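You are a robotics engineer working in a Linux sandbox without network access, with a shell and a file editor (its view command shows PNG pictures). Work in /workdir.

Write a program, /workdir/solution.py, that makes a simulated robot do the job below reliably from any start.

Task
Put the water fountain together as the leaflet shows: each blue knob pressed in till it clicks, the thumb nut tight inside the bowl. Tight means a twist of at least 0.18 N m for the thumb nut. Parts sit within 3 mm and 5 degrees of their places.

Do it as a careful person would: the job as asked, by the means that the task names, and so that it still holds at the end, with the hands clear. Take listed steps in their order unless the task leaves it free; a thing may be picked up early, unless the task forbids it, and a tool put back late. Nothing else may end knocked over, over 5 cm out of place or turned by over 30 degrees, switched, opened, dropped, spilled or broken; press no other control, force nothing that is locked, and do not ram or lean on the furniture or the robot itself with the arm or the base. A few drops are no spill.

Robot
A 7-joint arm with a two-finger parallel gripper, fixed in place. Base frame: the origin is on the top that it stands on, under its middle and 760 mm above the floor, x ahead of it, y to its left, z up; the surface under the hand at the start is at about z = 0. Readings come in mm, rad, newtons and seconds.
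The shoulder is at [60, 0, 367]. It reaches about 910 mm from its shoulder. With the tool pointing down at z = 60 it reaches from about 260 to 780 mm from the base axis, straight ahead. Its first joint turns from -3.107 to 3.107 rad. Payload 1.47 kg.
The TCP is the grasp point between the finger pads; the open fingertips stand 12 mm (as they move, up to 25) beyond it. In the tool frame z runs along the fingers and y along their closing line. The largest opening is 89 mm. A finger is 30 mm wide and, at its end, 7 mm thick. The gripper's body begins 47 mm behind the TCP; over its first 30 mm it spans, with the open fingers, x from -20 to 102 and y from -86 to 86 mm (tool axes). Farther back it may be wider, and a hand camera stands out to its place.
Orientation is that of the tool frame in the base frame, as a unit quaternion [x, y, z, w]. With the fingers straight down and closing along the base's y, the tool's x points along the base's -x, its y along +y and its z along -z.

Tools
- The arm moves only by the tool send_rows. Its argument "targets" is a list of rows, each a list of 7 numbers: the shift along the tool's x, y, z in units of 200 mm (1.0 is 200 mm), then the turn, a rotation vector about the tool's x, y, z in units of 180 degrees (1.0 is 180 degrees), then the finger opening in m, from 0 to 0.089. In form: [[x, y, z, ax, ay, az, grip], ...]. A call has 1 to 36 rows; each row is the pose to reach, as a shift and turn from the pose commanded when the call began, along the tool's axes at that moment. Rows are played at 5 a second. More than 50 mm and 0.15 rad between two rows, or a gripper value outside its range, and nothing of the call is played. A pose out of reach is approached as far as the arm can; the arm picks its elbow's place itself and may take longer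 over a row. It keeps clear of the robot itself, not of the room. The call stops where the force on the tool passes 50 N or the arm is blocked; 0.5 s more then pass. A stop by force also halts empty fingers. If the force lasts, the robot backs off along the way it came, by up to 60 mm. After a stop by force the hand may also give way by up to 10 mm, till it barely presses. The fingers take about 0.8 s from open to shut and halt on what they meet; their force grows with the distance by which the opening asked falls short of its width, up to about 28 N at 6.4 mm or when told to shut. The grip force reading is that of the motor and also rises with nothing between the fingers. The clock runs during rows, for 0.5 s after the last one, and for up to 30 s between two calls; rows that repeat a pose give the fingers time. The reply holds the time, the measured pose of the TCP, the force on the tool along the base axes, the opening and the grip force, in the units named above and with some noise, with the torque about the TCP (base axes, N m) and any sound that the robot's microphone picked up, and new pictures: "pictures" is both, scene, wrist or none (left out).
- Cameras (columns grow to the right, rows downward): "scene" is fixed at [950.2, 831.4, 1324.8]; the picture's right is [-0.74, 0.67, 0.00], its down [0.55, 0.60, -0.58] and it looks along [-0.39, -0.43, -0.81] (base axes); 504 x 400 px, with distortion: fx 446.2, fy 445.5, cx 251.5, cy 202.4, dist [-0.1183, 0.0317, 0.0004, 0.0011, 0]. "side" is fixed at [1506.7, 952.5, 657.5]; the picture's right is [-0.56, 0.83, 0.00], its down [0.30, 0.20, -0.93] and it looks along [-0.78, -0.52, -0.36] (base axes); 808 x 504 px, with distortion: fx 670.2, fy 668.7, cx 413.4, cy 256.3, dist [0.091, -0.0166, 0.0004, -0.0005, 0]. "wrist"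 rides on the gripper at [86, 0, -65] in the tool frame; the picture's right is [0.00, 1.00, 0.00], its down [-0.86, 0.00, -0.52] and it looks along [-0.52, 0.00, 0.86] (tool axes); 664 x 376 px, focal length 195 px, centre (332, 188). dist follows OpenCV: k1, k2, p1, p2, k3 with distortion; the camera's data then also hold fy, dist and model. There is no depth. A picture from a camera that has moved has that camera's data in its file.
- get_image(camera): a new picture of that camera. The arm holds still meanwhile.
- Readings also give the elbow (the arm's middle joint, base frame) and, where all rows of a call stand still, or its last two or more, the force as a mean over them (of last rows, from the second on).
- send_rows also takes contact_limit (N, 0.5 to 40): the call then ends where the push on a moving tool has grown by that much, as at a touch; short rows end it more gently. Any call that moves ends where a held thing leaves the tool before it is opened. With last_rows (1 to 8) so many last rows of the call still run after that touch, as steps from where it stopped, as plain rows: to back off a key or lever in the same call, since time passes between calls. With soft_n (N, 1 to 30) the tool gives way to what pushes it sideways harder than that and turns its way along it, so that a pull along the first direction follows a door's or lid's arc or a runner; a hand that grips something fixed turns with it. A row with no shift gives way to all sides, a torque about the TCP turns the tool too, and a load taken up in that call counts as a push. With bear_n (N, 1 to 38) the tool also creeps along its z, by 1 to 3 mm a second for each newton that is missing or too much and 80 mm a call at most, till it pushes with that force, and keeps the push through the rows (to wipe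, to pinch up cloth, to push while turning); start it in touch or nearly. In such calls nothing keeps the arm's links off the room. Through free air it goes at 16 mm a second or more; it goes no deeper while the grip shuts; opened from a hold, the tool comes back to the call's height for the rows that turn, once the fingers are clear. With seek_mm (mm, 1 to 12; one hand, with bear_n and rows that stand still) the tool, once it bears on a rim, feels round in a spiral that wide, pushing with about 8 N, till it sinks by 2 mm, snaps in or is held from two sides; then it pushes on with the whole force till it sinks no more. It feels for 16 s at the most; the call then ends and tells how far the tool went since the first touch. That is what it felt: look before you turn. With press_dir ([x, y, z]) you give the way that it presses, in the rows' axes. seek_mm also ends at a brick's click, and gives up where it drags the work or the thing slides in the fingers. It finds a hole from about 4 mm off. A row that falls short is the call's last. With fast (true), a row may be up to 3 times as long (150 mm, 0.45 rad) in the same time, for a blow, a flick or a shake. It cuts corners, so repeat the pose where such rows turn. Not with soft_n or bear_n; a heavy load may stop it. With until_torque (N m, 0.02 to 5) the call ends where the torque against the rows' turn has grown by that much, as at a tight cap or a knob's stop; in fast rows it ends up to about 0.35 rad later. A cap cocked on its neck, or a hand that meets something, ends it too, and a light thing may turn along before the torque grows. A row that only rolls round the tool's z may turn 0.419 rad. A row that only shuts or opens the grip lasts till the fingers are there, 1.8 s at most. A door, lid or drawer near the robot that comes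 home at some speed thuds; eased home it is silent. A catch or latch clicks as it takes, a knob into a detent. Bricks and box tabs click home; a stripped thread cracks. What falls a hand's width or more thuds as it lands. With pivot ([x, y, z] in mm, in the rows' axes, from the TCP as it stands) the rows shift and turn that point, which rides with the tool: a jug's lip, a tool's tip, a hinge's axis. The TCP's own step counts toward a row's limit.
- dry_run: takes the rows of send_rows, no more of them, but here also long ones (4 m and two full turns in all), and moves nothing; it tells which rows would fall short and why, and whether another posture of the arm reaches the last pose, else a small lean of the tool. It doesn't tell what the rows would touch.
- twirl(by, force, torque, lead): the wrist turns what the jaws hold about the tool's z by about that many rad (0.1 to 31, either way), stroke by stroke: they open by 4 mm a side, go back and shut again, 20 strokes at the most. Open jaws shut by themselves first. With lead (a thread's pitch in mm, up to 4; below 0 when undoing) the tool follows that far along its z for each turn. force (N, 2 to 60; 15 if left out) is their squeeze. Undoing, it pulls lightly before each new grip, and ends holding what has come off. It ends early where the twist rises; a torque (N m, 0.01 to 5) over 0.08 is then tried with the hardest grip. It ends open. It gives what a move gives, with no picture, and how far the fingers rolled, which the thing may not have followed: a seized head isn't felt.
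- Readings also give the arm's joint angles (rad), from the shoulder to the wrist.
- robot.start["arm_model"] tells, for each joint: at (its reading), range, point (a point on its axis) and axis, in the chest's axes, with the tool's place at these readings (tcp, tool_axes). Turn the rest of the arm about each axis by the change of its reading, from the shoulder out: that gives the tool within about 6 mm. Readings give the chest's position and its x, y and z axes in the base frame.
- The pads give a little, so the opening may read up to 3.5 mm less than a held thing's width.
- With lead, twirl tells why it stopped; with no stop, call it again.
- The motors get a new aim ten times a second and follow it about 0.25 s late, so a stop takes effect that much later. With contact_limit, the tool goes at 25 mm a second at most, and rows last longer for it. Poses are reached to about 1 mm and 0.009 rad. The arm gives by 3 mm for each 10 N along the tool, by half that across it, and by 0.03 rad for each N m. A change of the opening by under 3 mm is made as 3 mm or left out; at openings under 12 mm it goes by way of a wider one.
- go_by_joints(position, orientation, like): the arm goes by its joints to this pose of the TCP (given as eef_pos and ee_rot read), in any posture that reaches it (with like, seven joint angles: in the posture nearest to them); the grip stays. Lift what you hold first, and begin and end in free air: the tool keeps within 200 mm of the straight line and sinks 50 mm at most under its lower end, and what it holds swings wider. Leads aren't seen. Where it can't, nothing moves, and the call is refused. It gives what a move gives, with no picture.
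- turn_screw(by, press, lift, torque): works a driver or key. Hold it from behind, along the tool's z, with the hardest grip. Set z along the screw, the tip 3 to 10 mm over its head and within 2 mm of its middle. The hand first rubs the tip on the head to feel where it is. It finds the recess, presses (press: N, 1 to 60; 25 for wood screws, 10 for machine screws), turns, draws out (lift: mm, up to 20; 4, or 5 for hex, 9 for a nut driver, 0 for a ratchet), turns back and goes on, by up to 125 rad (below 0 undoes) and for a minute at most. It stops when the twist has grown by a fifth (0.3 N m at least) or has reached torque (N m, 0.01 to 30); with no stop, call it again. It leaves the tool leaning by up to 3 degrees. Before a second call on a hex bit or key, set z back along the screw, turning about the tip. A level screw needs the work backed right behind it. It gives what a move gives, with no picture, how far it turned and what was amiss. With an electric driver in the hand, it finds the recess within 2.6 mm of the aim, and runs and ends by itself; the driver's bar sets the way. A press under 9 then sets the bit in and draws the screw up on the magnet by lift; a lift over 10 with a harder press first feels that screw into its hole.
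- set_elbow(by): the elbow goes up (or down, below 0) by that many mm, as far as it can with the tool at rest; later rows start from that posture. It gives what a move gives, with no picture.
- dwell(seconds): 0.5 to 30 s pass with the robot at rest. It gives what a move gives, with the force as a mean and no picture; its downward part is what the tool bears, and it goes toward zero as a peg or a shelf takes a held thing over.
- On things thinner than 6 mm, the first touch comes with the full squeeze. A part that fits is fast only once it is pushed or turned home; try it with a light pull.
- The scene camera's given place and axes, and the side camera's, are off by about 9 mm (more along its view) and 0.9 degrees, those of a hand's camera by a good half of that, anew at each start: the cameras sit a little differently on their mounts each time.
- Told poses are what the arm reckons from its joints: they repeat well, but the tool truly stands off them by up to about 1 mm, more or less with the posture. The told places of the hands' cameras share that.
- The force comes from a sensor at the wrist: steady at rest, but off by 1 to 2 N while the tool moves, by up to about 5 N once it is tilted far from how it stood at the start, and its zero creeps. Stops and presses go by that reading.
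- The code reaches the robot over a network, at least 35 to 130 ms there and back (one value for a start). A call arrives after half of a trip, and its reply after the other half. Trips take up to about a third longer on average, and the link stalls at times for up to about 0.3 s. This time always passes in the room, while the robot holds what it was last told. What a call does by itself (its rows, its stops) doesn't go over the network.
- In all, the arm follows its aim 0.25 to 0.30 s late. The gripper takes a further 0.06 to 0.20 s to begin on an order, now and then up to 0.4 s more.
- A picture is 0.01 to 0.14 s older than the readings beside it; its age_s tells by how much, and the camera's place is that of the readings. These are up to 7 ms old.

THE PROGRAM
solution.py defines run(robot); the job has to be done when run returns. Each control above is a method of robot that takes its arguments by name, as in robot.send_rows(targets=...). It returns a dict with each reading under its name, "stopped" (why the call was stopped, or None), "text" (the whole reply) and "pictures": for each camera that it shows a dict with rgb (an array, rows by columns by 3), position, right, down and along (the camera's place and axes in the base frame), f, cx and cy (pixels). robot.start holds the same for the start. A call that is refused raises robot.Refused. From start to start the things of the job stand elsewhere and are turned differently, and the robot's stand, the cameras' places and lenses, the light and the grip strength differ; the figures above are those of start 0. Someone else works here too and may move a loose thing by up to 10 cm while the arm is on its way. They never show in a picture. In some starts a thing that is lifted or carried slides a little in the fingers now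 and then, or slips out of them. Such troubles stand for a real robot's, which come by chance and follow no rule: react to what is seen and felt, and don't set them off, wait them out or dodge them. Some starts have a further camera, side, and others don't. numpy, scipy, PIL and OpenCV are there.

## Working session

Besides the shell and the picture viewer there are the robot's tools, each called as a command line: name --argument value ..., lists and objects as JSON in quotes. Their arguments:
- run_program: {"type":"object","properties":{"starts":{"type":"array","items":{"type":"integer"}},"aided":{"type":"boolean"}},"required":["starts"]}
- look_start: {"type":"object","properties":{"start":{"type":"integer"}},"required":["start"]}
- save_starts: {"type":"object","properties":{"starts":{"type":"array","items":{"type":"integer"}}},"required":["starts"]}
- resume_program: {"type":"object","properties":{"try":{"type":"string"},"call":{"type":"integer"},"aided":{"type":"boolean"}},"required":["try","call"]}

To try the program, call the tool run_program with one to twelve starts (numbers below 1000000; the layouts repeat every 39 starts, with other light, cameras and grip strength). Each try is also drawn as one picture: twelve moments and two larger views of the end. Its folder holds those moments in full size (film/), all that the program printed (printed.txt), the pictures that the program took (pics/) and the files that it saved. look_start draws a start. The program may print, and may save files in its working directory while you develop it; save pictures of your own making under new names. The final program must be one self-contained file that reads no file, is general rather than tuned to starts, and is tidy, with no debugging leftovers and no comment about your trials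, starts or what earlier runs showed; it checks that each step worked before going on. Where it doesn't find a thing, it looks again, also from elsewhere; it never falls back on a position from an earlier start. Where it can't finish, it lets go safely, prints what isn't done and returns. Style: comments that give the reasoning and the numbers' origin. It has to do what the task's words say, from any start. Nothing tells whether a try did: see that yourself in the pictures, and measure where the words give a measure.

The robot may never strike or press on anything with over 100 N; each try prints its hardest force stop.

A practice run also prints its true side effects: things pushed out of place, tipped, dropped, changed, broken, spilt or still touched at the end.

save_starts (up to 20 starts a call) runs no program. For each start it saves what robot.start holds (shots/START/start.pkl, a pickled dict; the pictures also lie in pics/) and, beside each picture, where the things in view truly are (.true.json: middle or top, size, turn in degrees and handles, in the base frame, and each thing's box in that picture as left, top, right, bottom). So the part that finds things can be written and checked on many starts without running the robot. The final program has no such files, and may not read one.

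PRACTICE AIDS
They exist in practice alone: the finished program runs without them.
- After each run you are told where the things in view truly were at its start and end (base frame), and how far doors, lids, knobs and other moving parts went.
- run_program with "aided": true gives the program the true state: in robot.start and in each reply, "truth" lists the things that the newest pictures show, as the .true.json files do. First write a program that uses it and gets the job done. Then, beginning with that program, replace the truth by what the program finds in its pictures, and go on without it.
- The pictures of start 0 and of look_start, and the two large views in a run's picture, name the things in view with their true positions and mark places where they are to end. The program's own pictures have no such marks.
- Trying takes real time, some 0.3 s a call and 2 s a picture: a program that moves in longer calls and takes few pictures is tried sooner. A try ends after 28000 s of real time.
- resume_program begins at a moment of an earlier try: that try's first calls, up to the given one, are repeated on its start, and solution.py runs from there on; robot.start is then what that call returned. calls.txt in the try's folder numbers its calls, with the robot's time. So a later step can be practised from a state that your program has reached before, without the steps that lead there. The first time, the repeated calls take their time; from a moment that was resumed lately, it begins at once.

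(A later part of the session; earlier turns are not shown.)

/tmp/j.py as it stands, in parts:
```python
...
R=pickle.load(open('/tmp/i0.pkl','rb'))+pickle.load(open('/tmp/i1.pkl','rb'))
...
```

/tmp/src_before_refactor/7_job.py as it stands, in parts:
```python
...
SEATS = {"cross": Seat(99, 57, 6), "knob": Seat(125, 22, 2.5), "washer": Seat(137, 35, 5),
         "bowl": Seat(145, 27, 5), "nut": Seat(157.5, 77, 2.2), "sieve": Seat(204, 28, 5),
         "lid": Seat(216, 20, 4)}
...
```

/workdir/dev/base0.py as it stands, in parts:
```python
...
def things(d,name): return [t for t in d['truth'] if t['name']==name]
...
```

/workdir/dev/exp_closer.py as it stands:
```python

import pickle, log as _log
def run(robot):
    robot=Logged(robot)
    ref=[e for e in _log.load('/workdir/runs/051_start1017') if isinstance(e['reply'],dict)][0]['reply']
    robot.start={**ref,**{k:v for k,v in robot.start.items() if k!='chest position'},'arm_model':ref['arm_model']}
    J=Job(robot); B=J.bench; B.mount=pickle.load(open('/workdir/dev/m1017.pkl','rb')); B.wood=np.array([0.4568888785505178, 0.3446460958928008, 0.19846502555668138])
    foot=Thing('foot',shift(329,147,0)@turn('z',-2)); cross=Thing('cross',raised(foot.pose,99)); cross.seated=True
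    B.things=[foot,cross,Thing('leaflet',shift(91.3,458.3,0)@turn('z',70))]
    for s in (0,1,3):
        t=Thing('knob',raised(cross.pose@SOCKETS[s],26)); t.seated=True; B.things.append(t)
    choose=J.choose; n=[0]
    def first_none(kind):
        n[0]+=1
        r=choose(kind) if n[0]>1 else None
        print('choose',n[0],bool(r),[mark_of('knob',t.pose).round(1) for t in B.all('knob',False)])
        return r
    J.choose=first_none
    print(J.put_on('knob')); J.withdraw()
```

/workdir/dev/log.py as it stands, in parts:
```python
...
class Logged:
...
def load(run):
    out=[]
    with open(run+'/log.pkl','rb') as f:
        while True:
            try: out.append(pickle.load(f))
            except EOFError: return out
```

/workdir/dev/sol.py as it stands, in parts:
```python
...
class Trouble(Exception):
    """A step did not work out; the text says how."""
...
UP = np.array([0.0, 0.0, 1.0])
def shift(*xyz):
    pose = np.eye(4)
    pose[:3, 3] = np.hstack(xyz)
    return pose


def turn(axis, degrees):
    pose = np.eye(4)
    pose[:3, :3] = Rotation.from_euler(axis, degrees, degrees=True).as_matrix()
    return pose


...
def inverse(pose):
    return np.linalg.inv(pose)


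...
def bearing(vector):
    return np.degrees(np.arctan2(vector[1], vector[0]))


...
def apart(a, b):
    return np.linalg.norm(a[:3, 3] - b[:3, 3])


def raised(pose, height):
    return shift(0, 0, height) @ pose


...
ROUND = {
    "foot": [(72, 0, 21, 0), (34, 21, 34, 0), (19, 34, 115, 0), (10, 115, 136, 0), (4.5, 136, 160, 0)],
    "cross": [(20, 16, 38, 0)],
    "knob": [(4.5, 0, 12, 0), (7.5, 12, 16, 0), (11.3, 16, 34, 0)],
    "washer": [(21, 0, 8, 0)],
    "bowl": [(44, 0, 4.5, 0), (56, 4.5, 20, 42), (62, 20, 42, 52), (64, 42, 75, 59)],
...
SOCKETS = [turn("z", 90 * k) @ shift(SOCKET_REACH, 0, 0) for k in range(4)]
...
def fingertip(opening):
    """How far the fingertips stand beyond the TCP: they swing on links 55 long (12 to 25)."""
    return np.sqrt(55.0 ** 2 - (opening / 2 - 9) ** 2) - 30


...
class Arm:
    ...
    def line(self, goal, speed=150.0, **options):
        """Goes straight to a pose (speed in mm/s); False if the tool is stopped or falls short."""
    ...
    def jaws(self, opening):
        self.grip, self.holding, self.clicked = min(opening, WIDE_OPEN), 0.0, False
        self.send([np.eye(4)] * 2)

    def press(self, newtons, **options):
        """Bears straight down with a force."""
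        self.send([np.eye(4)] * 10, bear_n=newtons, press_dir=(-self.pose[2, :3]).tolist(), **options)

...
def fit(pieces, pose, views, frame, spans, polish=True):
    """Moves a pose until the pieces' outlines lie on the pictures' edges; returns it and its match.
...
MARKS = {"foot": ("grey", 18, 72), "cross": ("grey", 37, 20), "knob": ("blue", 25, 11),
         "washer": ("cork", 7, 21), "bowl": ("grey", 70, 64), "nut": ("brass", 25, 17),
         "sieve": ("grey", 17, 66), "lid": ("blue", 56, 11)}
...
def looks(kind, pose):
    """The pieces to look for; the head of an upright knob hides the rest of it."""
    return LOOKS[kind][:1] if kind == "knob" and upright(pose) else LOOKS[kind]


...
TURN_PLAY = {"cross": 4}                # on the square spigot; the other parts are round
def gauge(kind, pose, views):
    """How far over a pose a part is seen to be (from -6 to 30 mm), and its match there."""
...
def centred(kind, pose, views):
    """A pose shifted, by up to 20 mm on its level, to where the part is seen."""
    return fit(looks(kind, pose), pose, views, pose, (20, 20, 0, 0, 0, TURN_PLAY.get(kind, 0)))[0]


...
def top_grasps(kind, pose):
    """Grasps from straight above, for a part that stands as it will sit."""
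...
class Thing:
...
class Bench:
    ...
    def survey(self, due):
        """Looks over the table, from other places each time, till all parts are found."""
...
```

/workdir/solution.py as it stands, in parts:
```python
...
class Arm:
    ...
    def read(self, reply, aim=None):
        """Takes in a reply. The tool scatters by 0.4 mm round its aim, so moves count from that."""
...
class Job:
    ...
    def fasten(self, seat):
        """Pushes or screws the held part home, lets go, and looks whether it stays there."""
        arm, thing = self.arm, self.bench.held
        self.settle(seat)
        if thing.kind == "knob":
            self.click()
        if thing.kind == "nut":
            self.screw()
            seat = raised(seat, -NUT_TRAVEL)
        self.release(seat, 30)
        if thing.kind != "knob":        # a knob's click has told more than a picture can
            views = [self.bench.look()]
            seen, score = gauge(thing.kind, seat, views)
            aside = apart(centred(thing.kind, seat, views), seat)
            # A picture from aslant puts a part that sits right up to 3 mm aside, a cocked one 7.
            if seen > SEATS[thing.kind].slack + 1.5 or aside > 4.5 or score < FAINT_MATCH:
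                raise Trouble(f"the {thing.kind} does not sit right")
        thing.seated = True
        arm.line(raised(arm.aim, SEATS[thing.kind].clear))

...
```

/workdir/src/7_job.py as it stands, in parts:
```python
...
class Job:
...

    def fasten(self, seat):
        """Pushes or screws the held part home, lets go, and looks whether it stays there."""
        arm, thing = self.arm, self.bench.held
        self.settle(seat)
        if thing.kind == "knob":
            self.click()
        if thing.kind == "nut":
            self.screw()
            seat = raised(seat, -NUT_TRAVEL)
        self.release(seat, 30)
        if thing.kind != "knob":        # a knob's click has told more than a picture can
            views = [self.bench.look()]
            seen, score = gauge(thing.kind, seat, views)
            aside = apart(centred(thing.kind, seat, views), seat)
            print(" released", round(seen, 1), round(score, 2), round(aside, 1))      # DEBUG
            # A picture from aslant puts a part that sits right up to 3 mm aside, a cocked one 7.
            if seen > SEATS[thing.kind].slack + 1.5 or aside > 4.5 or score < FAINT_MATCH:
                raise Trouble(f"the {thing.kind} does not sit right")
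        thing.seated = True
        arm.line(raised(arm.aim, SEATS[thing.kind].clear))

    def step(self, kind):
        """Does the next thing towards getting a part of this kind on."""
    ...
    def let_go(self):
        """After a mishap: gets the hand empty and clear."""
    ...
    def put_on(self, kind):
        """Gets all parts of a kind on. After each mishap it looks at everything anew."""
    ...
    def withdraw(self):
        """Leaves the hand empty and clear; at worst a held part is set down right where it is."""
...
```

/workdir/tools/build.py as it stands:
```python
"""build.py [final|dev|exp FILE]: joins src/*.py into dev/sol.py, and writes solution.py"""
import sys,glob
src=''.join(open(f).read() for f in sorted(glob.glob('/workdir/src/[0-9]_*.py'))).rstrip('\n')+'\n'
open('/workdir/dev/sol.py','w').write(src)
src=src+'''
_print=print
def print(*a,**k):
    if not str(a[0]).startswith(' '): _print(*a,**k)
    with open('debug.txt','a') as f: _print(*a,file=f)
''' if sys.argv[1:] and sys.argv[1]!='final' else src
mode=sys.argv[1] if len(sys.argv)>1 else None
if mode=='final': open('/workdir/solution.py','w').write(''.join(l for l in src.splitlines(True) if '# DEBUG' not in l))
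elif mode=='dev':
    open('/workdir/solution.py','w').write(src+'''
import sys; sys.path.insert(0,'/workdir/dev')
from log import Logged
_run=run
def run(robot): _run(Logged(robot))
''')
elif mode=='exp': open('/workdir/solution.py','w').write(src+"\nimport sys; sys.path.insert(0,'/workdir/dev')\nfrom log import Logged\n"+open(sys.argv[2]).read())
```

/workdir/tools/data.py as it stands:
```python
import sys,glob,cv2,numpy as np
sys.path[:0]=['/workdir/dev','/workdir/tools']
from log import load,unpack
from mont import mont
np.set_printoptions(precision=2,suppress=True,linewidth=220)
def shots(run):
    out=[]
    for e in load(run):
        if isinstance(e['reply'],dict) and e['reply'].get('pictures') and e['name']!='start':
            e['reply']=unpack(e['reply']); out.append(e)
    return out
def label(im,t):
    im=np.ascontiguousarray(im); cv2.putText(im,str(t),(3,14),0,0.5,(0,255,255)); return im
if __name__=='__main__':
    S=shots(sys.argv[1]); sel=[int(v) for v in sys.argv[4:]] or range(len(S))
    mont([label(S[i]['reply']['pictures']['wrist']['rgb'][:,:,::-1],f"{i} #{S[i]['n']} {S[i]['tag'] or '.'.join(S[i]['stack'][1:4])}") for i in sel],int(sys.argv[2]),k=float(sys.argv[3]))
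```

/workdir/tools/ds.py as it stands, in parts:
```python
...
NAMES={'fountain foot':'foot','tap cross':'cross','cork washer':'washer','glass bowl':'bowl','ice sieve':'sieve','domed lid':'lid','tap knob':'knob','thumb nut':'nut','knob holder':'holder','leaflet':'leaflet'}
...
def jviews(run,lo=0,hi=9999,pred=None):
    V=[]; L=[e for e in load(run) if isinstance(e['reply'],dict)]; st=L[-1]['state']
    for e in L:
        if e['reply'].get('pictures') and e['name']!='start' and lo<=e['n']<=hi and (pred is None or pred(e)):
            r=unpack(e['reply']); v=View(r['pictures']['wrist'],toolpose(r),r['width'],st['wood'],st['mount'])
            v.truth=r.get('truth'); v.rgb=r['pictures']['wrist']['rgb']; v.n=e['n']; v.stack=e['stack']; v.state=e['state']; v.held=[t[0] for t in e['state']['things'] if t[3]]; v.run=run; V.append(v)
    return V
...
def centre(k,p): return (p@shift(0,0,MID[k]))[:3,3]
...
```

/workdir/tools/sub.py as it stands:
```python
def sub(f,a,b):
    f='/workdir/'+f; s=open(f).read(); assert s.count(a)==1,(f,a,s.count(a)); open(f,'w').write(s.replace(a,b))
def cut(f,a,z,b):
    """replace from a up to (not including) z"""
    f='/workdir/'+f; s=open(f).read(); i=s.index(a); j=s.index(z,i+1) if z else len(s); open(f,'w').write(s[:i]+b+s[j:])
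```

View /tmp/a.png

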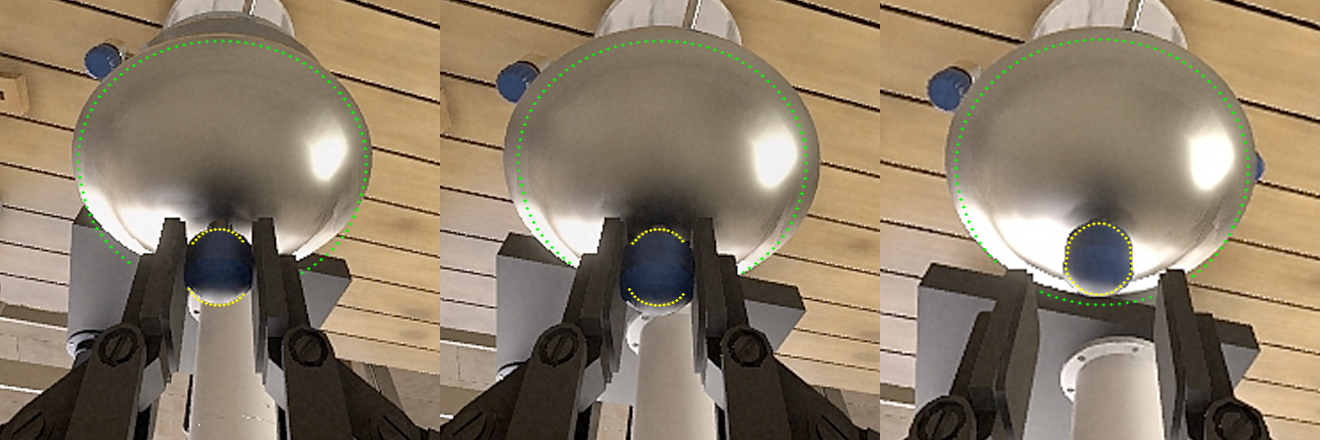

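```bash
cd /workdir && cat > /tmp/k.py <<'E'
"""collects the views of wide parts at the seat, with the truth"""
import sys; sys.path.insert(0,'/workdir/tools')
from ds import *
part=int(sys.argv[1]); R=[]
for f in sorted(glob.glob('/workdir/runs/0[2-5]*/log.pkl'))[::-1][part::2]:
    run=os.path.dirname(f)
    try: V=jviews(run,pred=lambda e:e['stack'] and e['state'] and ('fasten' in e['stack'] or 'lower' in e['stack']) and 'lay_down' not in e['stack'])
    except Exception as x: continue
    L={e['n']:e for e in load(run) if isinstance(e['reply'],dict) and e['state']}
    kind=None
    for v in V:
        if v.held: kind=v.held[0]
        if kind in(None,'knob') or not v.truth: continue
        foot=[p for k,p,s,h in v.state['things'] if k=='foot'][0]
        T={NAMES[t['name']]:t for t in v.truth}
        if kind not in T: continue
        R.append(dict(run=run[-13:].strip('/'),n=v.n,kind=kind,what='air' if 'lower' in v.stack else 'over' if v.held else 'free',foot=foot,T=T,hold=v.state['hold'],wood=v.state['wood'],force=L[v.n]['reply']['contact_force'],ff=L[v.n]['reply']['finger_force'],
          pose=[p for k,p,s,h in v.state['things'] if k==kind][0],views=[dict(rgb=cv2.imencode('.png',v.rgb)[1],told=v.told,camera=v.camera,tool=v.tool,opening=v.opening,f=v.focal,mid=v.middle)]))
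pickle.dump(R,open(f'/tmp/k{part}.pkl','wb'))
E
(timeout 570 python /tmp/k.py 0 & sleep 2; timeout 570 python /tmp/k.py 1; wait); cat > /tmp/l.py <<'E'
import sys; sys.path.insert(0,'/tmp')
from j import *
K=sorted(pickle.load(open('/tmp/k0.pkl','rb'))+pickle.load(open('/tmp/k1.pkl','rb')),key=lambda r:(r['run'],r['n']))
if __name__=='__main__':
    last=None
    for r in K:
        if r['kind']!='lid': continue
        t=r['T']['lid']; d=r['views'][0]; c=np.array(t['centre'],float)
        if r['what']=='air': print('\n'+r['run'],'ff',round(r['ff']),end=' ')
        if r['what']=='free': print('| free',(c-[*r['T'].get('foot',{'centre':r['foot'][:3,3]})['centre'][:2],248]).round().astype(int),t['tilt'],end='')
        else: print('|',r['what'],(c-centre('lid',d['tool']@r['hold'])).round().astype(int),t['tilt'],*(['z',round((d['tool']@r['hold'])[2,3]-216,1)] if r['what']=='over' else []),end='')
E
python /tmp/l.py
```

```text
022_start199 ff 28 | air [0 0 0] 0| over [-1  0 -1] 0 z 0.1| free [ 1 -1  0] 0
022_start200 ff 28 | air [0 1 0] 0| over [0 1 0] 1 z 4.4| over [1 0 0] 0 z -0.6| free [0 0 0] 0
022_start205 ff 28 | air [1 0 0] 3| over [1 0 0] 2 z 2.4| free [2 0 0] 0
022_start206 ff 27 | air [ 1  1 -1] 0| over [1 1 0] 0 z -0.0| free [1 1 0] 0
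022_start209 ff 28 | air [ 1 -1 -1] 5| over [-1  0 -1] 0 z 1.0| free [ 0 -1  0] 0
025_start234 ff 28 | air [1 1 0] 0| over [0 1 0] 1 z 3.6| over [0 1 2] 0 z -2.5| free [-1  1  0] 0
025_start241 ff 28 | air [0 0 0] 0| over [-1  0 -1] 0 z 0.1| free [1 0 0] 0
025_start242 ff 28 | air [-7  1  1] 0| over [-8  0  1] 2 z 5.2| free [-6  0  5] 4| over [-5  0 -2] 4 z 6.5| over [-5  0 -2] 0 z 1.2| free [-2  1  0] 0
025_start249 ff 28 | air [-2  0  0] 0| over [-2  0  0] 0 z 0.2| free [-1 -2  0] 0
026_start250 ff 28 | air [ 0 -1 -1] 0| over [-1 -2  4] 2 z -1.0| free [ 1 -2  0] 0
026_start251 ff 28 | air [0 0 0] 0| over [ 0  0 -1] 0 z 0.2| free [-1  0  0] 0
026_start252 ff 28 | air [-1 -1  0] 0| over [ 0 -1  0] 0 z -0.3| free [ 0 -1  0] 0
026_start253 ff 28 | air [1 1 1] 4| over [0 0 1] 2 z 1.9| free [1 1 0] 0
026_start255 ff 28 | air [-1  0  0] 1| over [-4 -1  5] 4 z 0.3| free [-2  0  0] 0
027_start264 ff 28 | air [ 0 -1  0] 0| over [-1  0 -1] 0 z 0.1| free [0 0 0] 0
027_start265 ff 28 | air [0 1 0] 1| over [0 0 0] 0 z -0.4| free [0 0 0] 0
027_start266 ff 28 | air [-1 -1 -1] 0| over [-1 -1 -1] 0 z 0.5| free [-1  0  0] 0
027_start268 ff 28 | air [-1  0  1] 0| over [-1 -1  0] 0 z -0.6| free [1 0 0] 0
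027_start274 ff 28 | air [-1  0  0] 0| over [-1  0  0] 0 z -0.4| free [-2  0  0] 0
028_start267 ff 28 | air [ 0 -1  0] 0| over [ 0 -1 -2] 0 z 1.5| free [ 1 -1  0] 0
028_start269 ff 29 | air [ 2  1 -1] 4| over [2 1 0] 3 z 3.7| over [2 0 5] 1 z -3.4| free [0 1 0] 0
028_start270 ff 28 | air [-1  0  0] 0| over [ 0 -1  0] 0 z -0.0| free [-1 -1  0] 0
028_start271 ff 28 | air [-1 -1  1] 0| over [-2 -1  0] 0 z -0.7| free [-1  0  0] 0
028_start272 ff 28 | air [0 0 0] 0| over [1 0 0] 0 z -0.5| free [0 0 0] 0
029_start276 ff 28 | air [0 0 0] 0| over [0 0 0] 0 z -0.4| free [0 1 0] 0
029_start295 ff 27 | air [-1  0  0] 0| over [-1  0 -1] 0 z 0.2| free [ 0 -1  0] 0
030_start266 ff 28 | air [-1 -1 -1] 0| over [-2 -1 -1] 0 z 0.3| free [0 0 0] 0
030_start300 ff 28 | air [ 0 -1  1] 0| over [0 0 0] 0 z -0.4| free [ 1 -1  0] 0
030_start301 ff 28 | air [0 0 0] 0| over [-1 -1  0] 0 z -0.1| free [-1 -1  0] 0
030_start302 ff 28 | air [-1  0  1] 0| over [-1  0  1] 0 z -1.0| free [0 0 0] 0
030_start304 ff 28 | air [1 0 1] 0| over [0 0 0] 0 z -0.2| free [0 0 0] 0
031_start312 ff 28 | air [-2 -1  0] 0| over [-2  0  0] 0 z -0.2| free [-1  0  0] 0
031_start313 ff 28 | air [ 0  0 -1] 1| over [0 0 0] 0 z -0.1| free [0 0 0] 0
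031_start314 ff 28 | air [0 0 0] 0| over [-1 -1  1] 0 z -1.7| free [0 0 0] 0
031_start316 ff 28 | air [2 1 0] 0| over [2 0 0] 1 z 4.0| over [18  8 10] 13 z -3.7| free [13 11  7] 13
031_start317 ff 27 | air [0 0 0] 0| over [-1 -1 -1] 0 z 0.1| free [0 2 0] 0
031_start318 ff 28 | air [-1  0  0] 0| over [-1  0  0] 0 z -0.3| free [0 0 0] 0
039_start399 ff 28 | air [-1  0  0] 0| over [-1  0  0] 0 z -0.4| free [0 1 0] 0
039_start402 ff 28 | air [ 0 -1 -1] 0| over [0 0 0] 0 z 3.9| over [0 0 0] 0 z -0.1| free [0 0 0] 0
039_start403 ff 28 | air [1 1 0] 0| over [ 0  1 -1] 0 z 0.2| free [1 2 0] 0
039_start404 ff 28 | air [ 2  1 -1] 6| over [1 0 0] 2 z 2.9| over [ 0  0 -1] 0 z 0.1| free [-2  1  0] 0
041_start410 ff 28 | air [ 0 -1  0] 0| over [-1 -1  0] 0 z -0.0| free [0 0 0] 0
041_start413 ff 28 | air [0 0 0] 0| over [-1  0  1] 0 z -1.1| free [ 1 -1  0] 0
041_start414 ff 28 | air [0 1 0] 0| over [1 1 0] 0 z -0.2| free [0 0 0] 0
041_start415 ff 28 | air [0 0 0] 2| over [-2  0 -1] 0 z 0.8| free [0 0 0] 0
041_start416 ff 28 | air [-1  0  0] 0| over [-1  0  0] 0 z -0.2| free [1 0 0] 0
041_start440 ff 28 | air [0 0 0] 0| over [0 0 8] 1 z -6.4| free [1 1 0] 0
042_start445 ff 28 | air [0 0 0] 0| over [1 0 0] 0 z -0.4| free [0 0 0] 0
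042_start446 ff 28 | air [-1  0  1] 0| over [-1 -1  0] 0 z -0.7| free [-1 -1  0] 0
042_start447 ff 28 | air [-1  0  0] 0| over [-1 -1 -1] 0 z 0.1| free [0 0 0] 0
042_start448 ff 28 | air [0 0 1] 3| over [-1  0  4] 2 z -1.0| free [-2  1  0] 0
042_start450 ff 28 | air [0 0 0] 0| over [-1 -1 -1] 0 z 0.2| free [1 0 0] 0
044_start451 ff 28 | air [0 0 0] 0| over [-1  0  2] 0 z -2.9| free [-1 -2  0] 0
044_start452 ff 28 | air [-1  0  0] 0| over [-1  0  0] 0 z -0.0| free [-1 -1  0] 0
044_start453 ff 28 | air [-1 -1  0] 0| over [0 0 0] 0 z -0.5| free [0 0 0] 0
044_start454 ff 28 | air [-1  0 -1] 0| over [-1 -1 -1] 0 z 0.3| free [-2  1  0] 0
044_start455 ff 28 | air [-1  1  0] 0| over [-2  0  1] 0 z -1.9| free [0 0 0] 0
046_start457 ff 28 | air [-1  0  0] 0| over [ 0  0 -1] 0 z 0.1| free [-1  0  0] 0
046_start460 ff 28 | air [0 0 0] 0| over [-1  0  0] 0 z -0.3| free [0 0 0] 0
046_start461 ff 28 | air [0 0 0] 0| over [-1  0 -1] 0 z 0.2| free [0 0 0] 0
046_start462 ff 28 | air [-1  0  0] 0| over [-1 -1  0] 0 z -0.2| free [ 1 -1  0] 0
046_start463 ff 28 | air [1 0 0] 0| over [1 0 0] 0 z -0.1| free [ 1 -1  0] 0
046_start496 ff 27 | air [-1  0  0] 0| over [-1  0  0] 0 z -0.4| free [ 0 -1  0] 0
048_start1012 ff 27 | air [ 0 -1  0] 0| over [0 0 0] 0 z -0.1| free [0 2 0] 0
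048_start470 ff 28 | air [-1  0  0] 0| over [-2 -1  1] 0 z -1.2| free [-1  1  0] 0
048_start471 ff 28 | air [-1 -1  0] 0| over [-1 -1 -1] 0 z 0.2| free [-1  0  0] 0
051_start1017 ff 28 | air [ 0  0 -1] 0| over [ 0 -1 -1] 0 z 0.2| free [ 1 -2  0] 0
051_start1019 ff 28 | air [0 0 0] 0| over [ 0  0 -1] 0 z 0.1| free [-1 -1  0] 0
```

```bash
cd /workdir && cat > /tmp/m.py <<'E'
import sys; sys.path.insert(0,'/tmp')
from l import *
kinds=sys.argv[1].split(',')
def free(kind,seat,V,tilt):
    pieces=looks(kind,seat); frame=raised(seat,8 if kind=='lid' else MARKS[kind][1])
    q,s=fit(pieces,raised(seat,2),V,frame,(6,6,5,0,0,TURN_PLAY.get(kind,0)))
    if tilt: q,s=fit(pieces,q,V,frame,(3,3,3,tilt,tilt,TURN_PLAY.get(kind,0)))
    return [*(centre(kind,q)-centre(kind,seat)),np.degrees(np.arccos(q[2,2].clip(-1,1))),s]
O={}
for r in K:
    if r['what']!='free' or r['kind'] not in kinds: continue
    kind=r['kind']; V=mk(r); seat=r['pose']; t=r['T'][kind]
    true=np.array(t['centre'])-centre(kind,seat)
    O.setdefault(kind,[]).append((r['run'],np.r_[true,t['tilt']],np.r_[gauge(kind,seat,V),apart(centred(kind,seat,V),seat)],np.array(free(kind,seat,V,0)),np.array(free(kind,seat,V,4))))
for kind,R in O.items():
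    good=[r for r in R if r[1][2]<1.6 and r[1][3]<2]; print(kind,len(good),'of',len(R))
    for i,name in ((1,'true'),(2,'gauge'),(3,'free'),(4,'free+tilt')):
        A=np.array([r[i] for r in good]); print('  ',name,'min',A.min(0),'mean',A.mean(0),'sd',A.std(0),'max',A.max(0))
    for r in R:
        if not(r[1][2]<1.6 and r[1][3]<2): print('  BAD',*r)
E
(timeout 570 python /tmp/m.py lid,bowl,washer > /tmp/m0.txt & sleep 2; timeout 570 python /tmp/m.py sieve,cross,nut > /tmp/m1.txt; wait); cat /tmp/m0.txt /tmp/m1.txt
```

```text
washer 68 of 68
   true min [-1.56 -2.28 -0.    0.  ] mean [ 0.4   0.08 -0.    0.  ] sd [0.81 0.87 0.   0.  ] max [ 2.69  1.6  -0.    0.  ]
   gauge min [-2.28  0.35  0.15] mean [-0.66  0.45  1.12] sd [0.57 0.04 0.51] max [0.48 0.55 2.79]
   free min [-2.09 -1.75 -2.6   0.    0.35] mean [ 0.3  -0.12 -0.4   0.    0.45] sd [0.81 0.78 0.58 0.   0.04] max [1.93 1.38 0.75 0.   0.55]
   free+tilt min [-2.2  -1.91 -3.26  0.31  0.35] mean [ 0.17 -0.27 -0.7   1.21  0.46] sd [0.83 0.79 0.65 0.55 0.04] max [1.81 1.21 0.55 3.03 0.55]
bowl 68 of 68
   true min [-1.35 -1.28  0.5   0.  ] mean [-0.01  0.33  0.5   0.  ] sd [0.63 0.65 0.   0.  ] max [1.69 2.98 0.5  0.  ]
   gauge min [-1.2   0.15  0.1 ] mean [0.2  0.33 0.93] sd [0.48 0.09 0.54] max [1.32 0.47 3.03]
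   free min [-2.08 -0.96 -1.21  0.    0.15] mean [-0.12  0.33  0.24  0.    0.33] sd [0.66 0.74 0.48 0.   0.09] max [1.6  2.83 1.31 0.   0.47]
   free+tilt min [-2.13 -1.26 -0.64  0.08  0.15] mean [0.01 0.71 0.74 1.04 0.32] sd [0.72 0.88 0.53 0.56 0.08] max [1.67 3.53 2.14 2.23 0.46]
lid 67 of 69
   true min [-3.33 -1.92 -0.5   0.  ] mean [-0.12  0.06 -0.5   0.  ] sd [0.91 0.74 0.   0.  ] max [ 2.1   2.53 -0.5   0.  ]
   gauge min [-1.18  0.16  0.03] mean [0.57 0.32 0.96] sd [0.79 0.06 0.58] max [3.56 0.44 3.12]
   free min [-2.93 -1.07 -1.17  0.    0.16] mean [0.39 0.47 0.67 0.   0.32] sd [0.84 0.78 0.8  0.   0.06] max [2.2  2.64 3.11 0.   0.45]
   free+tilt min [-2.45 -2.1  -1.13  0.05  0.23] mean [0.69 0.25 0.88 1.32 0.35] sd [0.92 0.91 0.97 0.76 0.06] max [2.86 2.67 3.55 4.75 0.46]
  BAD 025_start242 [-5.06  0.36  4.5   4.  ] [6.94 0.35 3.92] [ 0.63 -0.04  6.83  0.    0.35] [ 1.1  -0.05  8.    1.11  0.35]
  BAD 031_start316 [12.52 13.05  6.5  13.  ] [-0.32  0.16  7.5 ] [4.46 7.77 3.17 0.   0.25] [5.95 8.31 4.68 1.72 0.35]
cross 73 of 73
   true min [-1.96 -1.45 -0.    0.  ] mean [-0.08  0.17 -0.    0.  ] sd [0.76 0.67 0.   0.  ] max [ 1.79  2.03 -0.    0.  ]
   gauge min [0.86 0.27 0.2 ] mean [1.53 0.37 1.42] sd [0.35 0.04 0.58] max [2.19 0.45 2.71]
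   free min [-1.69 -0.52  0.77  0.    0.27] mean [-0.28  0.5   1.53  0.    0.37] sd [0.51 0.45 0.37 0.   0.04] max [0.84 2.01 2.25 0.   0.45]
   free+tilt min [-1.71 -0.61  0.56  0.07  0.27] mean [-0.33  0.51  1.6   0.75  0.38] sd [0.49 0.46 0.45 0.41 0.04] max [0.8  2.04 2.43 2.48 0.46]
nut 72 of 72
   true min [-1.98 -1.37 -0.    0.  ] mean [ 0.02  0.12 -0.    0.  ] sd [0.83 0.7  0.   0.  ] max [ 2.2   1.98 -0.    0.  ]
   gauge min [-3.04  0.49  0.06] mean [0.09 0.71 0.85] sd [1.1  0.09 0.62] max [3.63 0.81 3.17]
   free min [-1.07 -1.35 -2.67  0.    0.5 ] mean [0.45 0.05 0.42 0.   0.7 ] sd [0.77 0.58 1.14 0.   0.1 ] max [2.8  1.37 3.33 0.   0.8 ]
   free+tilt min [-1.14 -1.48 -3.04  0.15  0.5 ] mean [0.49 0.11 0.5  0.83 0.69] sd [0.8  0.63 1.18 0.33 0.1 ] max [2.87 1.43 3.2  2.   0.8 ]
sieve 71 of 71
   true min [-2.66 -1.95 -0.    0.  ] mean [ 0.06  0.03 -0.    0.  ] sd [0.77 0.74 0.   0.  ] max [ 2.3   2.43 -0.    0.  ]
   gauge min [0.36 0.25 0.06] mean [1.53 0.34 0.95] sd [0.41 0.04 0.74] max [2.91 0.43 4.12]
   free min [-3.69 -1.47  0.41  0.    0.25] mean [-0.05  0.23  1.53  0.    0.34] sd [0.87 0.76 0.4  0.   0.04] max [2.4  2.24 2.89 0.   0.43]
   free+tilt min [-3.63 -1.81  0.2   0.13  0.26] mean [0.   0.05 1.46 0.65 0.34] sd [0.87 0.74 0.44 0.3  0.04] max [2.41 2.1  2.35 1.33 0.43]
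```

```bash
cd /workdir && python - <<'E'
import sys; sys.path.insert(0,'tools')
from sub import *
sub('src/7_job.py','''    def fasten(self, seat):
''','''    def feel_lid(self, seat):
        """How far over its seat the lid is, by a touch of the shut fingers on its knob.

        On the sieve's rim it stands only 5 mm higher, too little for a picture to be sure of.
        """
        arm, start = self.arm, self.arm.aim
        top = raised(seat, ROUND["lid"][-1][2] + fingertip(0))[:3, 3]
        arm.jaws(0)
        arm.line(shift(top - start[:3, 3] - 3 * UP) @ start, contact_limit=3)
        arm.press(3)
        rise = arm.pose[2, 3] - top[2]
        print(" felt", round(rise, 1), arm.force.round(1))      # DEBUG
        arm.line(start)
        return rise

    def fasten(self, seat):
''')
sub('src/7_job.py','''                raise Trouble(f"the {thing.kind} does not sit right")
        thing.seated = True
''','''                raise Trouble(f"the {thing.kind} does not sit right")
        if thing.kind == "lid" and self.feel_lid(seat) > SEATS["lid"].slack:
            raise Trouble("the lid stands on the rim")
        thing.seated = True
''')
open('/workdir/dev/exp_lid.py','w').write('''
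import pickle, log as _log
def run(robot):
    robot=Logged(robot)
    ref=[e for e in _log.load('/workdir/runs/051_start1017') if isinstance(e['reply'],dict)][0]['reply']
    robot.start={**ref,**{k:v for k,v in robot.start.items() if k!='chest position'},'arm_model':ref['arm_model']}
    J=Job(robot); B=J.bench; B.mount=pickle.load(open('/workdir/dev/m1024.pkl','rb')); B.wood=np.array([0.4412897532697348, 0.34128708399171165, 0.21742316273855367])
    foot=Thing('foot',shift(351,89.9,0)@turn('z',-1)); B.things=[foot,Thing('leaflet',shift(111.8,551.1,0)@turn('z',74))]
    for k in SEATS:
        if k in('knob','lid'): continue
        t=Thing(k,raised(foot.pose,SEATS[k].height-8*(k=='nut'))); t.seated=True; B.things.append(t)
    for s in range(4):
        t=Thing('knob',raised(foot.pose@SOCKETS[s],125)); t.seated=True; B.things.append(t)
    lid=Thing('lid',shift(375,254,0)); B.things.append(lid); J.grasp=top_grasps('lid',lid.pose)[0]; B.held,B.hold=lid,J.grasp.hold
    A=J.arm; A.grip=0.0; A.holding=A.width
    seat=shift(351,89.9,216)@turn('z',bearing((A.pose@B.hold)[:3,0]))
    A.line(raised(seat@inverse(B.hold),-3),contact_limit=4); print(A.reply['text'][:400])
    try: J.fasten(seat)
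    except Trouble as x:
        print('mishap',x); J.let_go(); B.survey('lid'); print(J.put_on('lid'))
    J.withdraw()
''')
E
python tools/build.py exp dev/exp_lid.py
```

```text
(no output)
```

resume_program --try "053_start1024" --call 521 --aided true

```text
start 1024: the program ran to its end; ended at 1062 s after 13 calls; force stops 0; side effects: none; picture: runs/054_start1024/film.png
truly, at the start (base frame, mm): fountain foot middle [350.0, 90.0, 80.0], turned 90.0 degrees; tap cross middle [365.0, -100.0, 19.0], turned 135.0 degrees; cork washer middle [199.0, -326.0, 4.0], turned -160.0 degrees; glass bowl middle [232.0, -197.0, 38.0], turned 102.0 degrees; ice sieve middle [335.0, 425.0, 16.0], turned 90.0 degrees; domed lid middle [374.0, 254.0, 33.0], turned 91.0 degrees; tap knob middle [251.0, 607.0, 12.0], turned -99.0 degrees; tap knob middle [205.0, 179.0, 12.0], turned 179.0 degrees; tap knob middle [277.0, 303.0, 11.0], turned -24.0 degrees; tap knob middle [319.0, 542.0, 12.0], turned 138.0 degrees; thumb nut middle [361.0, -390.0, 16.0], turned -89.0 degrees
truly, at the end (base frame, mm): fountain foot middle [350.0, 90.0, 80.0], turned 89.0 degrees; tap cross middle [350.0, 90.0, 118.0], turned 179.0 degrees; cork washer middle [350.0, 90.0, 141.0], turned -41.0 degrees; glass bowl middle [351.0, 90.0, 182.0], turned -123.0 degrees; ice sieve middle [351.0, 90.0, 220.0], turned 45.0 degrees; domed lid middle [350.0, 90.0, 248.0], turned 75.0 degrees; tap knob middle [349.0, -2.0, 142.0], turned 86.0 degrees; tap knob middle [258.0, 91.0, 142.0], turned 89.0 degrees; tap knob middle [352.0, 182.0, 142.0], turned 105.0 degrees; tap knob middle [442.0, 89.0, 142.0], turned 14.0 degrees; thumb nut middle [350.0, 90.0, 174.0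], turned 57.0 degrees
t: 1045.4
eef_pos: [350.9, 89.9, 286.6]
ee_rot: [0.992, 0.128, 0.0, 0.001]
contact_force: [-0.2, -0.5, 0.5]
moment: [0.01, -0.12, 0.05]
width: 23.6
finger_force: 28.1
joint angles: [0.264, -0.534, 0.035, 2.653, 0.019, 1.025, 0.026]
elbow: [-40.9, -24.9, 646.1]
joints allow a turn about the tool's z of: [2.967, -4.189]
chest position: [-0.1, -0.2, 367.0]
chest axes: [[1.0, 0.0, 0.0], [0.0, 1.0, 0.0
```

```bash
cd /workdir && cat runs/054_start1024/debug.txt | grep -E "^ (over|rel|felt)"; python tools/tr.py runs/054_start1024 0 20 | cut -c1-200; python - <<'E'
s=open('/workdir/dev/exp_lid.py').read()
s=s.replace("""    A.line(raised(seat@inverse(B.hold),-3),contact_limit=4); print(A.reply['text'][:400])
""","""    J.settle=lambda seat: None
    A.line(shift(4,0,0)@A.aim); A.line(shift(4,0,-3)@seat@inverse(B.hold),contact_limit=4)
""").replace("print('mishap',x);","print('mishap',x); del J.settle;")
open('/workdir/dev/exp_lid2.py','w').write(s)
E
python tools/build.py exp dev/exp_lid2.py; sed -i 's/if seen > SEATS\[thing.kind\].slack + 1.5 or aside > 4.5 or score < FAINT_MATCH:/if seen > 9 or score < FAINT_MATCH:/' solution.py
```

```text
 over lid -0.3 0.2 0.29
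 released -0.4 0.28 1.0
 felt 0.1 [-0.2 -1.   3.2]
0 1041s   [351.2  90.1 331.5] F [ 0.  -0.7 -1.1] w 23.6  
1 1045s line.send {'contact_limit': 4} [350.9  89.9 286.6] F [-0.2 -0.5  0.5] w 23.6 stopped in row 16: the force on the tool changed by as much as was asked; the commanded pose now lies on the row's 
2 1048s settle.press.send {'bear_n': 4} [351.1  89.9 286.6] F [-0.3 -0.5  2.5] w 23.6  
3 1049s arrived.look.send  [351.1  89.9 286.6] F [-0.1 -0.4  2.8] w 23.6  foot[-1.   0.1  0. ] t0 y0.0 *lid[-1.1  0.1 -0.2] t0
4 1050s release.jaws.send  [351.   89.5 284.9] F [ 0.1 -0.6  0.5] w 36.8  
5 1051s release.line.send  [350.2  89.7 315.1] F [-0.2 -0.9 -0.1] w 36.8  
6 1052s fasten.look.send  [350.3  89.8 314.7] F [-0.2 -0.7 -0.2] w 36.8  foot[-1.   0.1  0. ] t0 y0.0
7 1053s feel_lid.jaws.send  [350.3  89.8 314.7] F [-0.2 -0.7 -0.1] w 0.0  
8 1055s feel_lid.line.send {'contact_limit': 3} [351.   89.9 305.4] F [ 0.2 -0.8  0.4] w 0.0 stopped in row 5: the force on the tool changed by as much as was asked; the commanded pose now lies on the
9 1058s feel_lid.press.send {'bear_n': 3} [351.   90.1 305.4] F [-0.2 -1.   3.2] w 0.0  
10 1058s feel_lid.line.send  [350.1  89.8 315.5] F [ 0.2 -0.4 -0.2] w 0.0  
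11 1059s fasten.line.send  [350.7  89.7 335.1] F [-0.1 -1.   0.2] w 0.0  
12 1060s let_go.jaws.send  [350.7  89.7 335.2] F [ 0.1 -0.9  0.2] w 7.9  
13 1062s let_go.line.send  [350.9  89.8 381.1] F [-0.2 -0.7 -0.1] w 7.9  
```

resume_program --try "053_start1024" --call 521 --aided true

```text
start 1024: the program ran to its end; ended at 1059 s after 12 calls; force stops 0; side effects: none; picture: runs/055_start1024/film.png
truly, at the start (base frame, mm): fountain foot middle [350.0, 90.0, 80.0], turned 90.0 degrees; tap cross middle [365.0, -100.0, 19.0], turned 135.0 degrees; cork washer middle [199.0, -326.0, 4.0], turned -160.0 degrees; glass bowl middle [232.0, -197.0, 38.0], turned 102.0 degrees; ice sieve middle [335.0, 425.0, 16.0], turned 90.0 degrees; domed lid middle [374.0, 254.0, 33.0], turned 91.0 degrees; tap knob middle [251.0, 607.0, 12.0], turned -99.0 degrees; tap knob middle [205.0, 179.0, 12.0], turned 179.0 degrees; tap knob middle [277.0, 303.0, 11.0], turned -24.0 degrees; tap knob middle [319.0, 542.0, 12.0], turned 138.0 degrees; thumb nut middle [361.0, -390.0, 16.0], turned -89.0 degrees
truly, at the end (base frame, mm): fountain foot middle [350.0, 90.0, 80.0], turned 89.0 degrees; tap cross middle [350.0, 90.0, 118.0], turned 179.0 degrees; cork washer middle [350.0, 90.0, 141.0], turned -41.0 degrees; glass bowl middle [351.0, 90.0, 182.0], turned -123.0 degrees; ice sieve middle [352.0, 90.0, 220.0], turned 45.0 degrees; domed lid middle [351.0, 90.0, 248.0], turned 75.0 degrees; tap knob middle [349.0, -2.0, 142.0], turned 86.0 degrees; tap knob middle [258.0, 91.0, 142.0], turned 89.0 degrees; tap knob middle [352.0, 182.0, 142.0], turned 105.0 degrees; tap knob middle [442.0, 89.0, 142.0], turned 14.0 degrees; thumb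 nut middle [350.0, 90.0, 174.0], turned 57.0 degrees
```

```bash
cd /workdir && grep -E "^ (over|rel|felt)" runs/055_start1024/debug.txt; sed -i 's/shift(4,0,0)/shift(6.5,0,0)/; s/shift(4,0,-3)/shift(6.5,0,-3)/' dev/exp_lid2.py; python tools/build.py exp dev/exp_lid2.py; sed -i 's/if seen > SEATS\[thing.kind\].slack + 1.5 or aside > 4.5 or score < FAINT_MATCH:/if seen > 12 or score < FAINT_MATCH:/' solution.py
```

```text
 released 5.4 0.31 4.9
 felt 0.1 [-0.8 -0.7  2. ]
```

resume_program --try "053_start1024" --call 521 --aided true

```text
start 1024: the program ran to its end; ended at 1220 s after 107 calls; force stops 0; side effects: none; picture: runs/056_start1024/film.png
truly, at the start (base frame, mm): fountain foot middle [350.0, 90.0, 80.0], turned 90.0 degrees; tap cross middle [365.0, -100.0, 19.0], turned 135.0 degrees; cork washer middle [199.0, -326.0, 4.0], turned -160.0 degrees; glass bowl middle [232.0, -197.0, 38.0], turned 102.0 degrees; ice sieve middle [335.0, 425.0, 16.0], turned 90.0 degrees; domed lid middle [374.0, 254.0, 33.0], turned 91.0 degrees; tap knob middle [251.0, 607.0, 12.0], turned -99.0 degrees; tap knob middle [205.0, 179.0, 12.0], turned 179.0 degrees; tap knob middle [277.0, 303.0, 11.0], turned -24.0 degrees; tap knob middle [319.0, 542.0, 12.0], turned 138.0 degrees; thumb nut middle [361.0, -390.0, 16.0], turned -89.0 degrees
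truly, at the end (base frame, mm): fountain foot middle [350.0, 90.0, 80.0], turned 89.0 degrees; tap cross middle [350.0, 90.0, 118.0], turned 179.0 degrees; cork washer middle [350.0, 90.0, 141.0], turned -41.0 degrees; glass bowl middle [351.0, 90.0, 182.0], turned -123.0 degrees; ice sieve middle [351.0, 90.0, 220.0], turned 45.0 degrees; domed lid middle [350.0, 90.0, 248.0], turned 74.0 degrees; tap knob middle [349.0, -2.0, 142.0], turned 86.0 degrees; tap knob middle [258.0, 91.0, 142.0], turned 89.0 degrees; tap knob middle [352.0, 182.0, 142.0], turned 105.0 degrees; tap knob middle [442.0, 89.0, 142.0], turned 14.0 degrees; thumb nut middle [350.0, 90.0, 174.0], turned 57.0 degrees
mishap the lid stands on the rim
True
```

```bash
cd /workdir && cat runs/056_start1024/debug.txt; python tools/tr.py runs/055_start1024 0 12 | cut -c1-100,150-260;  python tools/tr.py runs/056_start1024 0 107 | grep -v "travel" | cut -c1-100
```

```text
 released 5.2 0.26 7.2
 felt 5.4 [-0.8 -1.3  2.9]
mishap the lid stands on the rim
 foot [ 0.1 -0.7] 0.43
 foot [-0.4 -0.8] 0.43
 foot [-0.5 -0.6] 0.42
 on seat lid [357.  90.] 5.7 0.39
 near lid [0.45 0.35]
 near lid [0.61 0.59]
 over lid 0.1 0.3 0.26
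 released -0.3 0.27 0.9
 felt 0.1 [ 0.2 -0.9  3.1]
True
0 1041s   [351.2  90.1 331.5] F [ 0.  -0.7 -1.1] w 23.6  
1 1042s line.send  [355.3  90.  331.3] F [ 0.2 -0.3 -1.5] w 23.6  
2 1046s line.send {'contact_limit': 4} [355.2  90.1 291.6] F [ 0.  -0.6 -0.1] w 23.6 stopped in row as asked; the commanded pose now lies on the row's line, as far along as the tool got 
3 1047s release.jaws.send  [355.3  90.1 291.6] F [ 0.3 -0.5  0.3] w 36.8  
4 1048s release.line.send  [354.7  89.9 322.1] F [ 0.3 -0.5  0. ] w 36.8  
5 1049s fasten.look.send  [354.9  89.9 322. ] F [-0.1 -0.7 -0.1] w 36.8  foot[-1.   0.1  0. ] t0 y0.
6 1051s feel_lid.jaws.send  [354.8  89.9 321.9] F [-0.1 -0.7 -0.1] w 0.0  
7 1052s feel_lid.line.send {'contact_limit': 3} [352.6  89.6 310.3] F [-0.6 -1.1  1.7] w 0.0 stoppedch as was asked; the commanded pose now lies on the row's line, as far along as the tool got 
8 1055s feel_lid.press.send {'bear_n': 3} [352.3  90.  305.4] F [-0.8 -0.7  2. ] w 0.0  
9 1056s feel_lid.line.send  [354.9  89.8 320.4] F [-0.1 -0.7  0. ] w 0.0  
10 1056s fasten.line.send  [355.3  90.  340.3] F [-0.2 -0.7 -0.1] w 0.0  
11 1058s let_go.jaws.send  [355.6  89.5 340.7] F [-0.  -0.7 -0.1] w 7.9  
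12 1059s let_go.line.send  [354.9  90.3 380. ] F [ 0.1 -0.8  0. ] w 7.9  
0 1041s   [351.2  90.1 331.5] F [ 0.  -0.7 -1.1] w 23.6  
1 1042s line.send  [357.3  89.9 332. ] F [ 0.  -0.4 -0.9] w 23.6  
2 1046s line.send {'contact_limit': 4} [357.3  89.4 292.4] F [ 0.2 -0.7 -1. ] w 23.6 stopped in row 
3 1047s release.jaws.send  [357.3  89.4 292.4] F [ 0.2 -0.6 -0.2] w 36.8  
4 1048s release.line.send  [357.3  89.1 323.6] F [ 0.2 -0.3  0. ] w 36.8  
5 1049s fasten.look.send  [357.4  89.2 323.1] F [ 0.2 -0.4 -0.1] w 36.8  foot[-1.   0.1  0. ] t0 y0.
6 1050s feel_lid.jaws.send  [357.4  89.2 323.1] F [ 0.  -0.4 -0. ] w 0.0  
7 1052s feel_lid.line.send {'contact_limit': 3} [353.6  89.9 310.8] F [ 0.2 -0.9  0.8] w 0.0 stopped
8 1055s feel_lid.press.send {'bear_n': 3} [353.9  90.  310.7] F [-0.8 -1.3  2.9] w 0.0  
9 1056s feel_lid.line.send  [356.8  89.5 320.9] F [-0.2 -0.8  0.2] w 0.0  
10 1057s let_go.jaws.send  [356.6  89.4 320.8] F [-0.1 -0.7  0. ] w 7.9  
11 1058s let_go.line.send  [356.6  89.6 380.9] F [-0.2 -0.9  0.2] w 7.9  
14 1064s look_from.look.send  [266.2 502.9 344.9] F [ 0.4 -0.6  0.5] w 7.9  foot[-1.   0.1  0. ] t0 
16 1066s look_from.look.send  [333.8 230.  344.8] F [ 0.5 -0.5  0.3] w 7.9  foot[-1.   0.1  0. ] t0 
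19 1070s look_from.look.send  [333.7 -40.2 345.4] F [ 0.7 -0.2  0.3] w 7.9  foot[-1.   0.1  0. ] t0 
22 1076s look_from.look.send  [ 256.  -313.1  345. ] F [ 0.4 -0.6 -0.1] w 7.9  foot[-1.   0.1  0. ] 
27 1083s look_from.look.send  [597.7 -99.1 204.8] F [ 0.5 -0.4 -0.4] w 7.9  foot[-1.   0.1  0. ] t0 
30 1088s look_from.look.send  [597.7 249.3 205.1] F [ 0.2 -0.7  0.6] w 7.9  foot[-1.   0.1  0. ] t0 
33 1094s look_from.look.send  [325.8 612.7 345.1] F [ 0.2 -0.4  0.3] w 7.9  foot[-1.   0.1  0. ] t0 
36 1098s look_from.look.send  [393.6 339.9 344.7] F [0.4 0.1 0.3] w 7.9  foot[-1.   0.1  0. ] t0 y-0
38 1101s look_from.look.send  [393.8  70.1 345.2] F [ 0.6 -0.4  0.1] w 7.9  foot[-1.   0.1  0. ] t0 
40 1104s look_from.look.send  [ 365.9 -202.5  344.8] F [ 0.3 -0.3 -0. ] w 7.9  foot[-1.   0.1  0. ] 
43 1110s look_from.look.send  [657.3  10.2 205.5] F [ 0.3 -0.7 -0.4] w 7.9  foot[-1.   0.1  0. ] t0 
46 1114s look_from.look.send  [657.4 359.7 205.3] F [-0.  -0.8  1. ] w 7.9  foot[-1.   0.1  0. ] t0 
49 1120s look_from.look.send  [216.1 392.4 345. ] F [ 0.5 -0.5  0.4] w 7.9  foot[-1.   0.1  0. ] t0 
51 1123s look_from.look.send  [284.  120.1 345.4] F [ 0.3 -0.2  0.1] w 7.9  foot[-1.   0.1  0. ] t0 
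54 1127s look_from.look.send  [ 383.7 -149.9  394.9] F [ 0.3 -0.3  0.3] w 7.9  foot[-1.   0.1  0. ] 
56 1131s look_from.look.send  [ 205.7 -423.2  345.1] F [ 0.4 -0.6  0.2] w 7.9  foot[-1.   0.1  0. ] 
61 1138s look_from.look.send  [ 547.1 -209.2  205.1] F [ 0.1 -0.4 -0.4] w 7.9  foot[-1.   0.1  0. ] 
64 1142s look_from.look.send  [547.5 139.2 204.4] F [ 0.3 -0.8  0.8] w 7.9  foot[-1.   0.1  0. ] t0 
67 1149s take.jaws.send  [357.4  90.4 398. ] F [-0.  -0.4  0.2] w 36.8  
68 1150s take.look.send  [357.4  90.5 398. ] F [-0.  -0.4  0.3] w 36.8  foot[-1.   0.1  0. ] t0 y0.0
69 1151s take.line.send  [358.9  89.2 398. ] F [ 0.  -0.5  0.5] w 36.8  
70 1156s take.line.send {'contact_limit': 6} [359.3  89.2 327.7] F [ 0.  -0.5  0.3] w 36.8  
71 1157s take.look.send  [359.2  89.2 327.7] F [-0.1 -0.5  0.2] w 36.8  foot[-1.   0.1  0. ] t0 y0.0
72 1158s take.line.send  [359.3  89.2 327.7] F [-0.1 -0.6  0.1] w 36.8  
73 1161s take.line.send {'contact_limit': 6} [359.5  89.2 292.6] F [-0.1 -0.4  0.2] w 36.8  
74 1162s take.jaws.send  [359.5  89.5 292.7] F [-0.2 -0.   0.3] w 23.6  
75 1163s <genexpr>.line.send  [358.8  88.8 327.9] F [ 0.3 -0.5 -1.2] w 23.6  
76 1165s <genexpr>.line.send  [359.3  88.8 397.9] F [-0.1 -0.8 -1.2] w 23.6  
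78 1175s lower.line.send {'contact_limit': 4} [ 545.7 -125.1   70.8] F [-0.3 -0.5  1.8] w 23.6 stopp
79 1176s release.jaws.send  [ 545.7 -125.1   70.7] F [ 0.  -0.5  0.4] w 36.8  
80 1178s release.line.send  [ 545.  -124.9  175.9] F [-0.1 -0.7 -0.2] w 36.8  
82 1180s take.jaws.send  [ 544.9 -124.9  175.6] F [-0.3 -0.5 -0.1] w 36.8  
83 1181s take.look.send  [ 544.9 -125.   175.6] F [-0.2 -0.4 -0.1] w 36.8  foot[-1.   0.1  0. ] t0 y
84 1182s take.line.send  [ 544.  -125.1  175.6] F [-0.1 -0.6 -0.2] w 36.8  
85 1187s take.line.send {'contact_limit': 6} [ 543.9 -124.1  105.5] F [-0.4 -1.3  0.3] w 36.8  
86 1188s take.look.send  [ 544.  -124.1  105.7] F [-0.2 -1.1  0.4] w 36.8  foot[-1.   0.1  0. ] t0 y
87 1189s take.line.send  [ 543.8 -125.2  105.7] F [ 0.3 -0.9  0.2] w 36.8  
88 1192s take.line.send {'contact_limit': 6} [ 544.5 -124.7   71.2] F [-0.2 -0.8  0.3] w 36.8  
89 1193s take.jaws.send  [ 544.3 -124.7   71.3] F [ 0.3 -0.9  0.4] w 23.6  
90 1194s <genexpr>.line.send  [ 543.4 -124.5  106.2] F [-0.1 -0.6 -1.5] w 23.6  
91 1196s <genexpr>.line.send  [ 544.6 -124.6  176.6] F [ 0.3 -0.5 -0.8] w 23.6  
94 1200s lower.look.send  [351.2  89.4 331.8] F [ 0.1 -0.7 -0.9] w 23.6  foot[-1.   0.1  0. ] t0 y0.
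95 1204s lower.line.send {'contact_limit': 4} [351.5  89.5 287. ] F [-0.1 -0.6  0.5] w 23.6 stopped 
96 1207s settle.press.send {'bear_n': 4} [351.1  89.5 287. ] F [ 0.4 -0.9  2.6] w 23.6  
97 1208s arrived.look.send  [351.1  89.5 287. ] F [ 0.7 -0.9  2.9] w 23.6  foot[-1.   0.1  0. ] t0 y
98 1209s release.jaws.send  [350.8  89.7 285. ] F [ 0.1 -0.9  0.9] w 36.8  
99 1210s release.line.send  [350.4  89.6 315.9] F [-0.2 -0.9 -0.2] w 36.8  
100 1211s fasten.look.send  [350.5  89.6 315.6] F [-0.1 -1.  -0.1] w 36.8  foot[-1.   0.1  0. ] t0 y
101 1212s feel_lid.jaws.send  [350.4  89.6 315.5] F [-0.1 -1.  -0.1] w 0.0  
102 1214s feel_lid.line.send {'contact_limit': 3} [351.3  89.8 305.4] F [-0.1 -0.7  0.8] w 0.0 stopp
103 1216s feel_lid.press.send {'bear_n': 3} [351.2  90.  305.4] F [ 0.2 -0.9  3.1] w 0.0  
104 1217s feel_lid.line.send  [350.   89.9 315.8] F [ 0.1 -0.8  0.2] w 0.0  
105 1218s fasten.line.send  [350.7  89.8 335.8] F [ 0.  -0.9 -0.1] w 0.0  
106 1219s let_go.jaws.send  [350.7  89.8 335.7] F [-0.1 -0.6  0.1] w 7.9  
107 1220s let_go.line.send  [350.8  89.7 380.7] F [-0.4 -0.7 -0.5] w 7.9  
```

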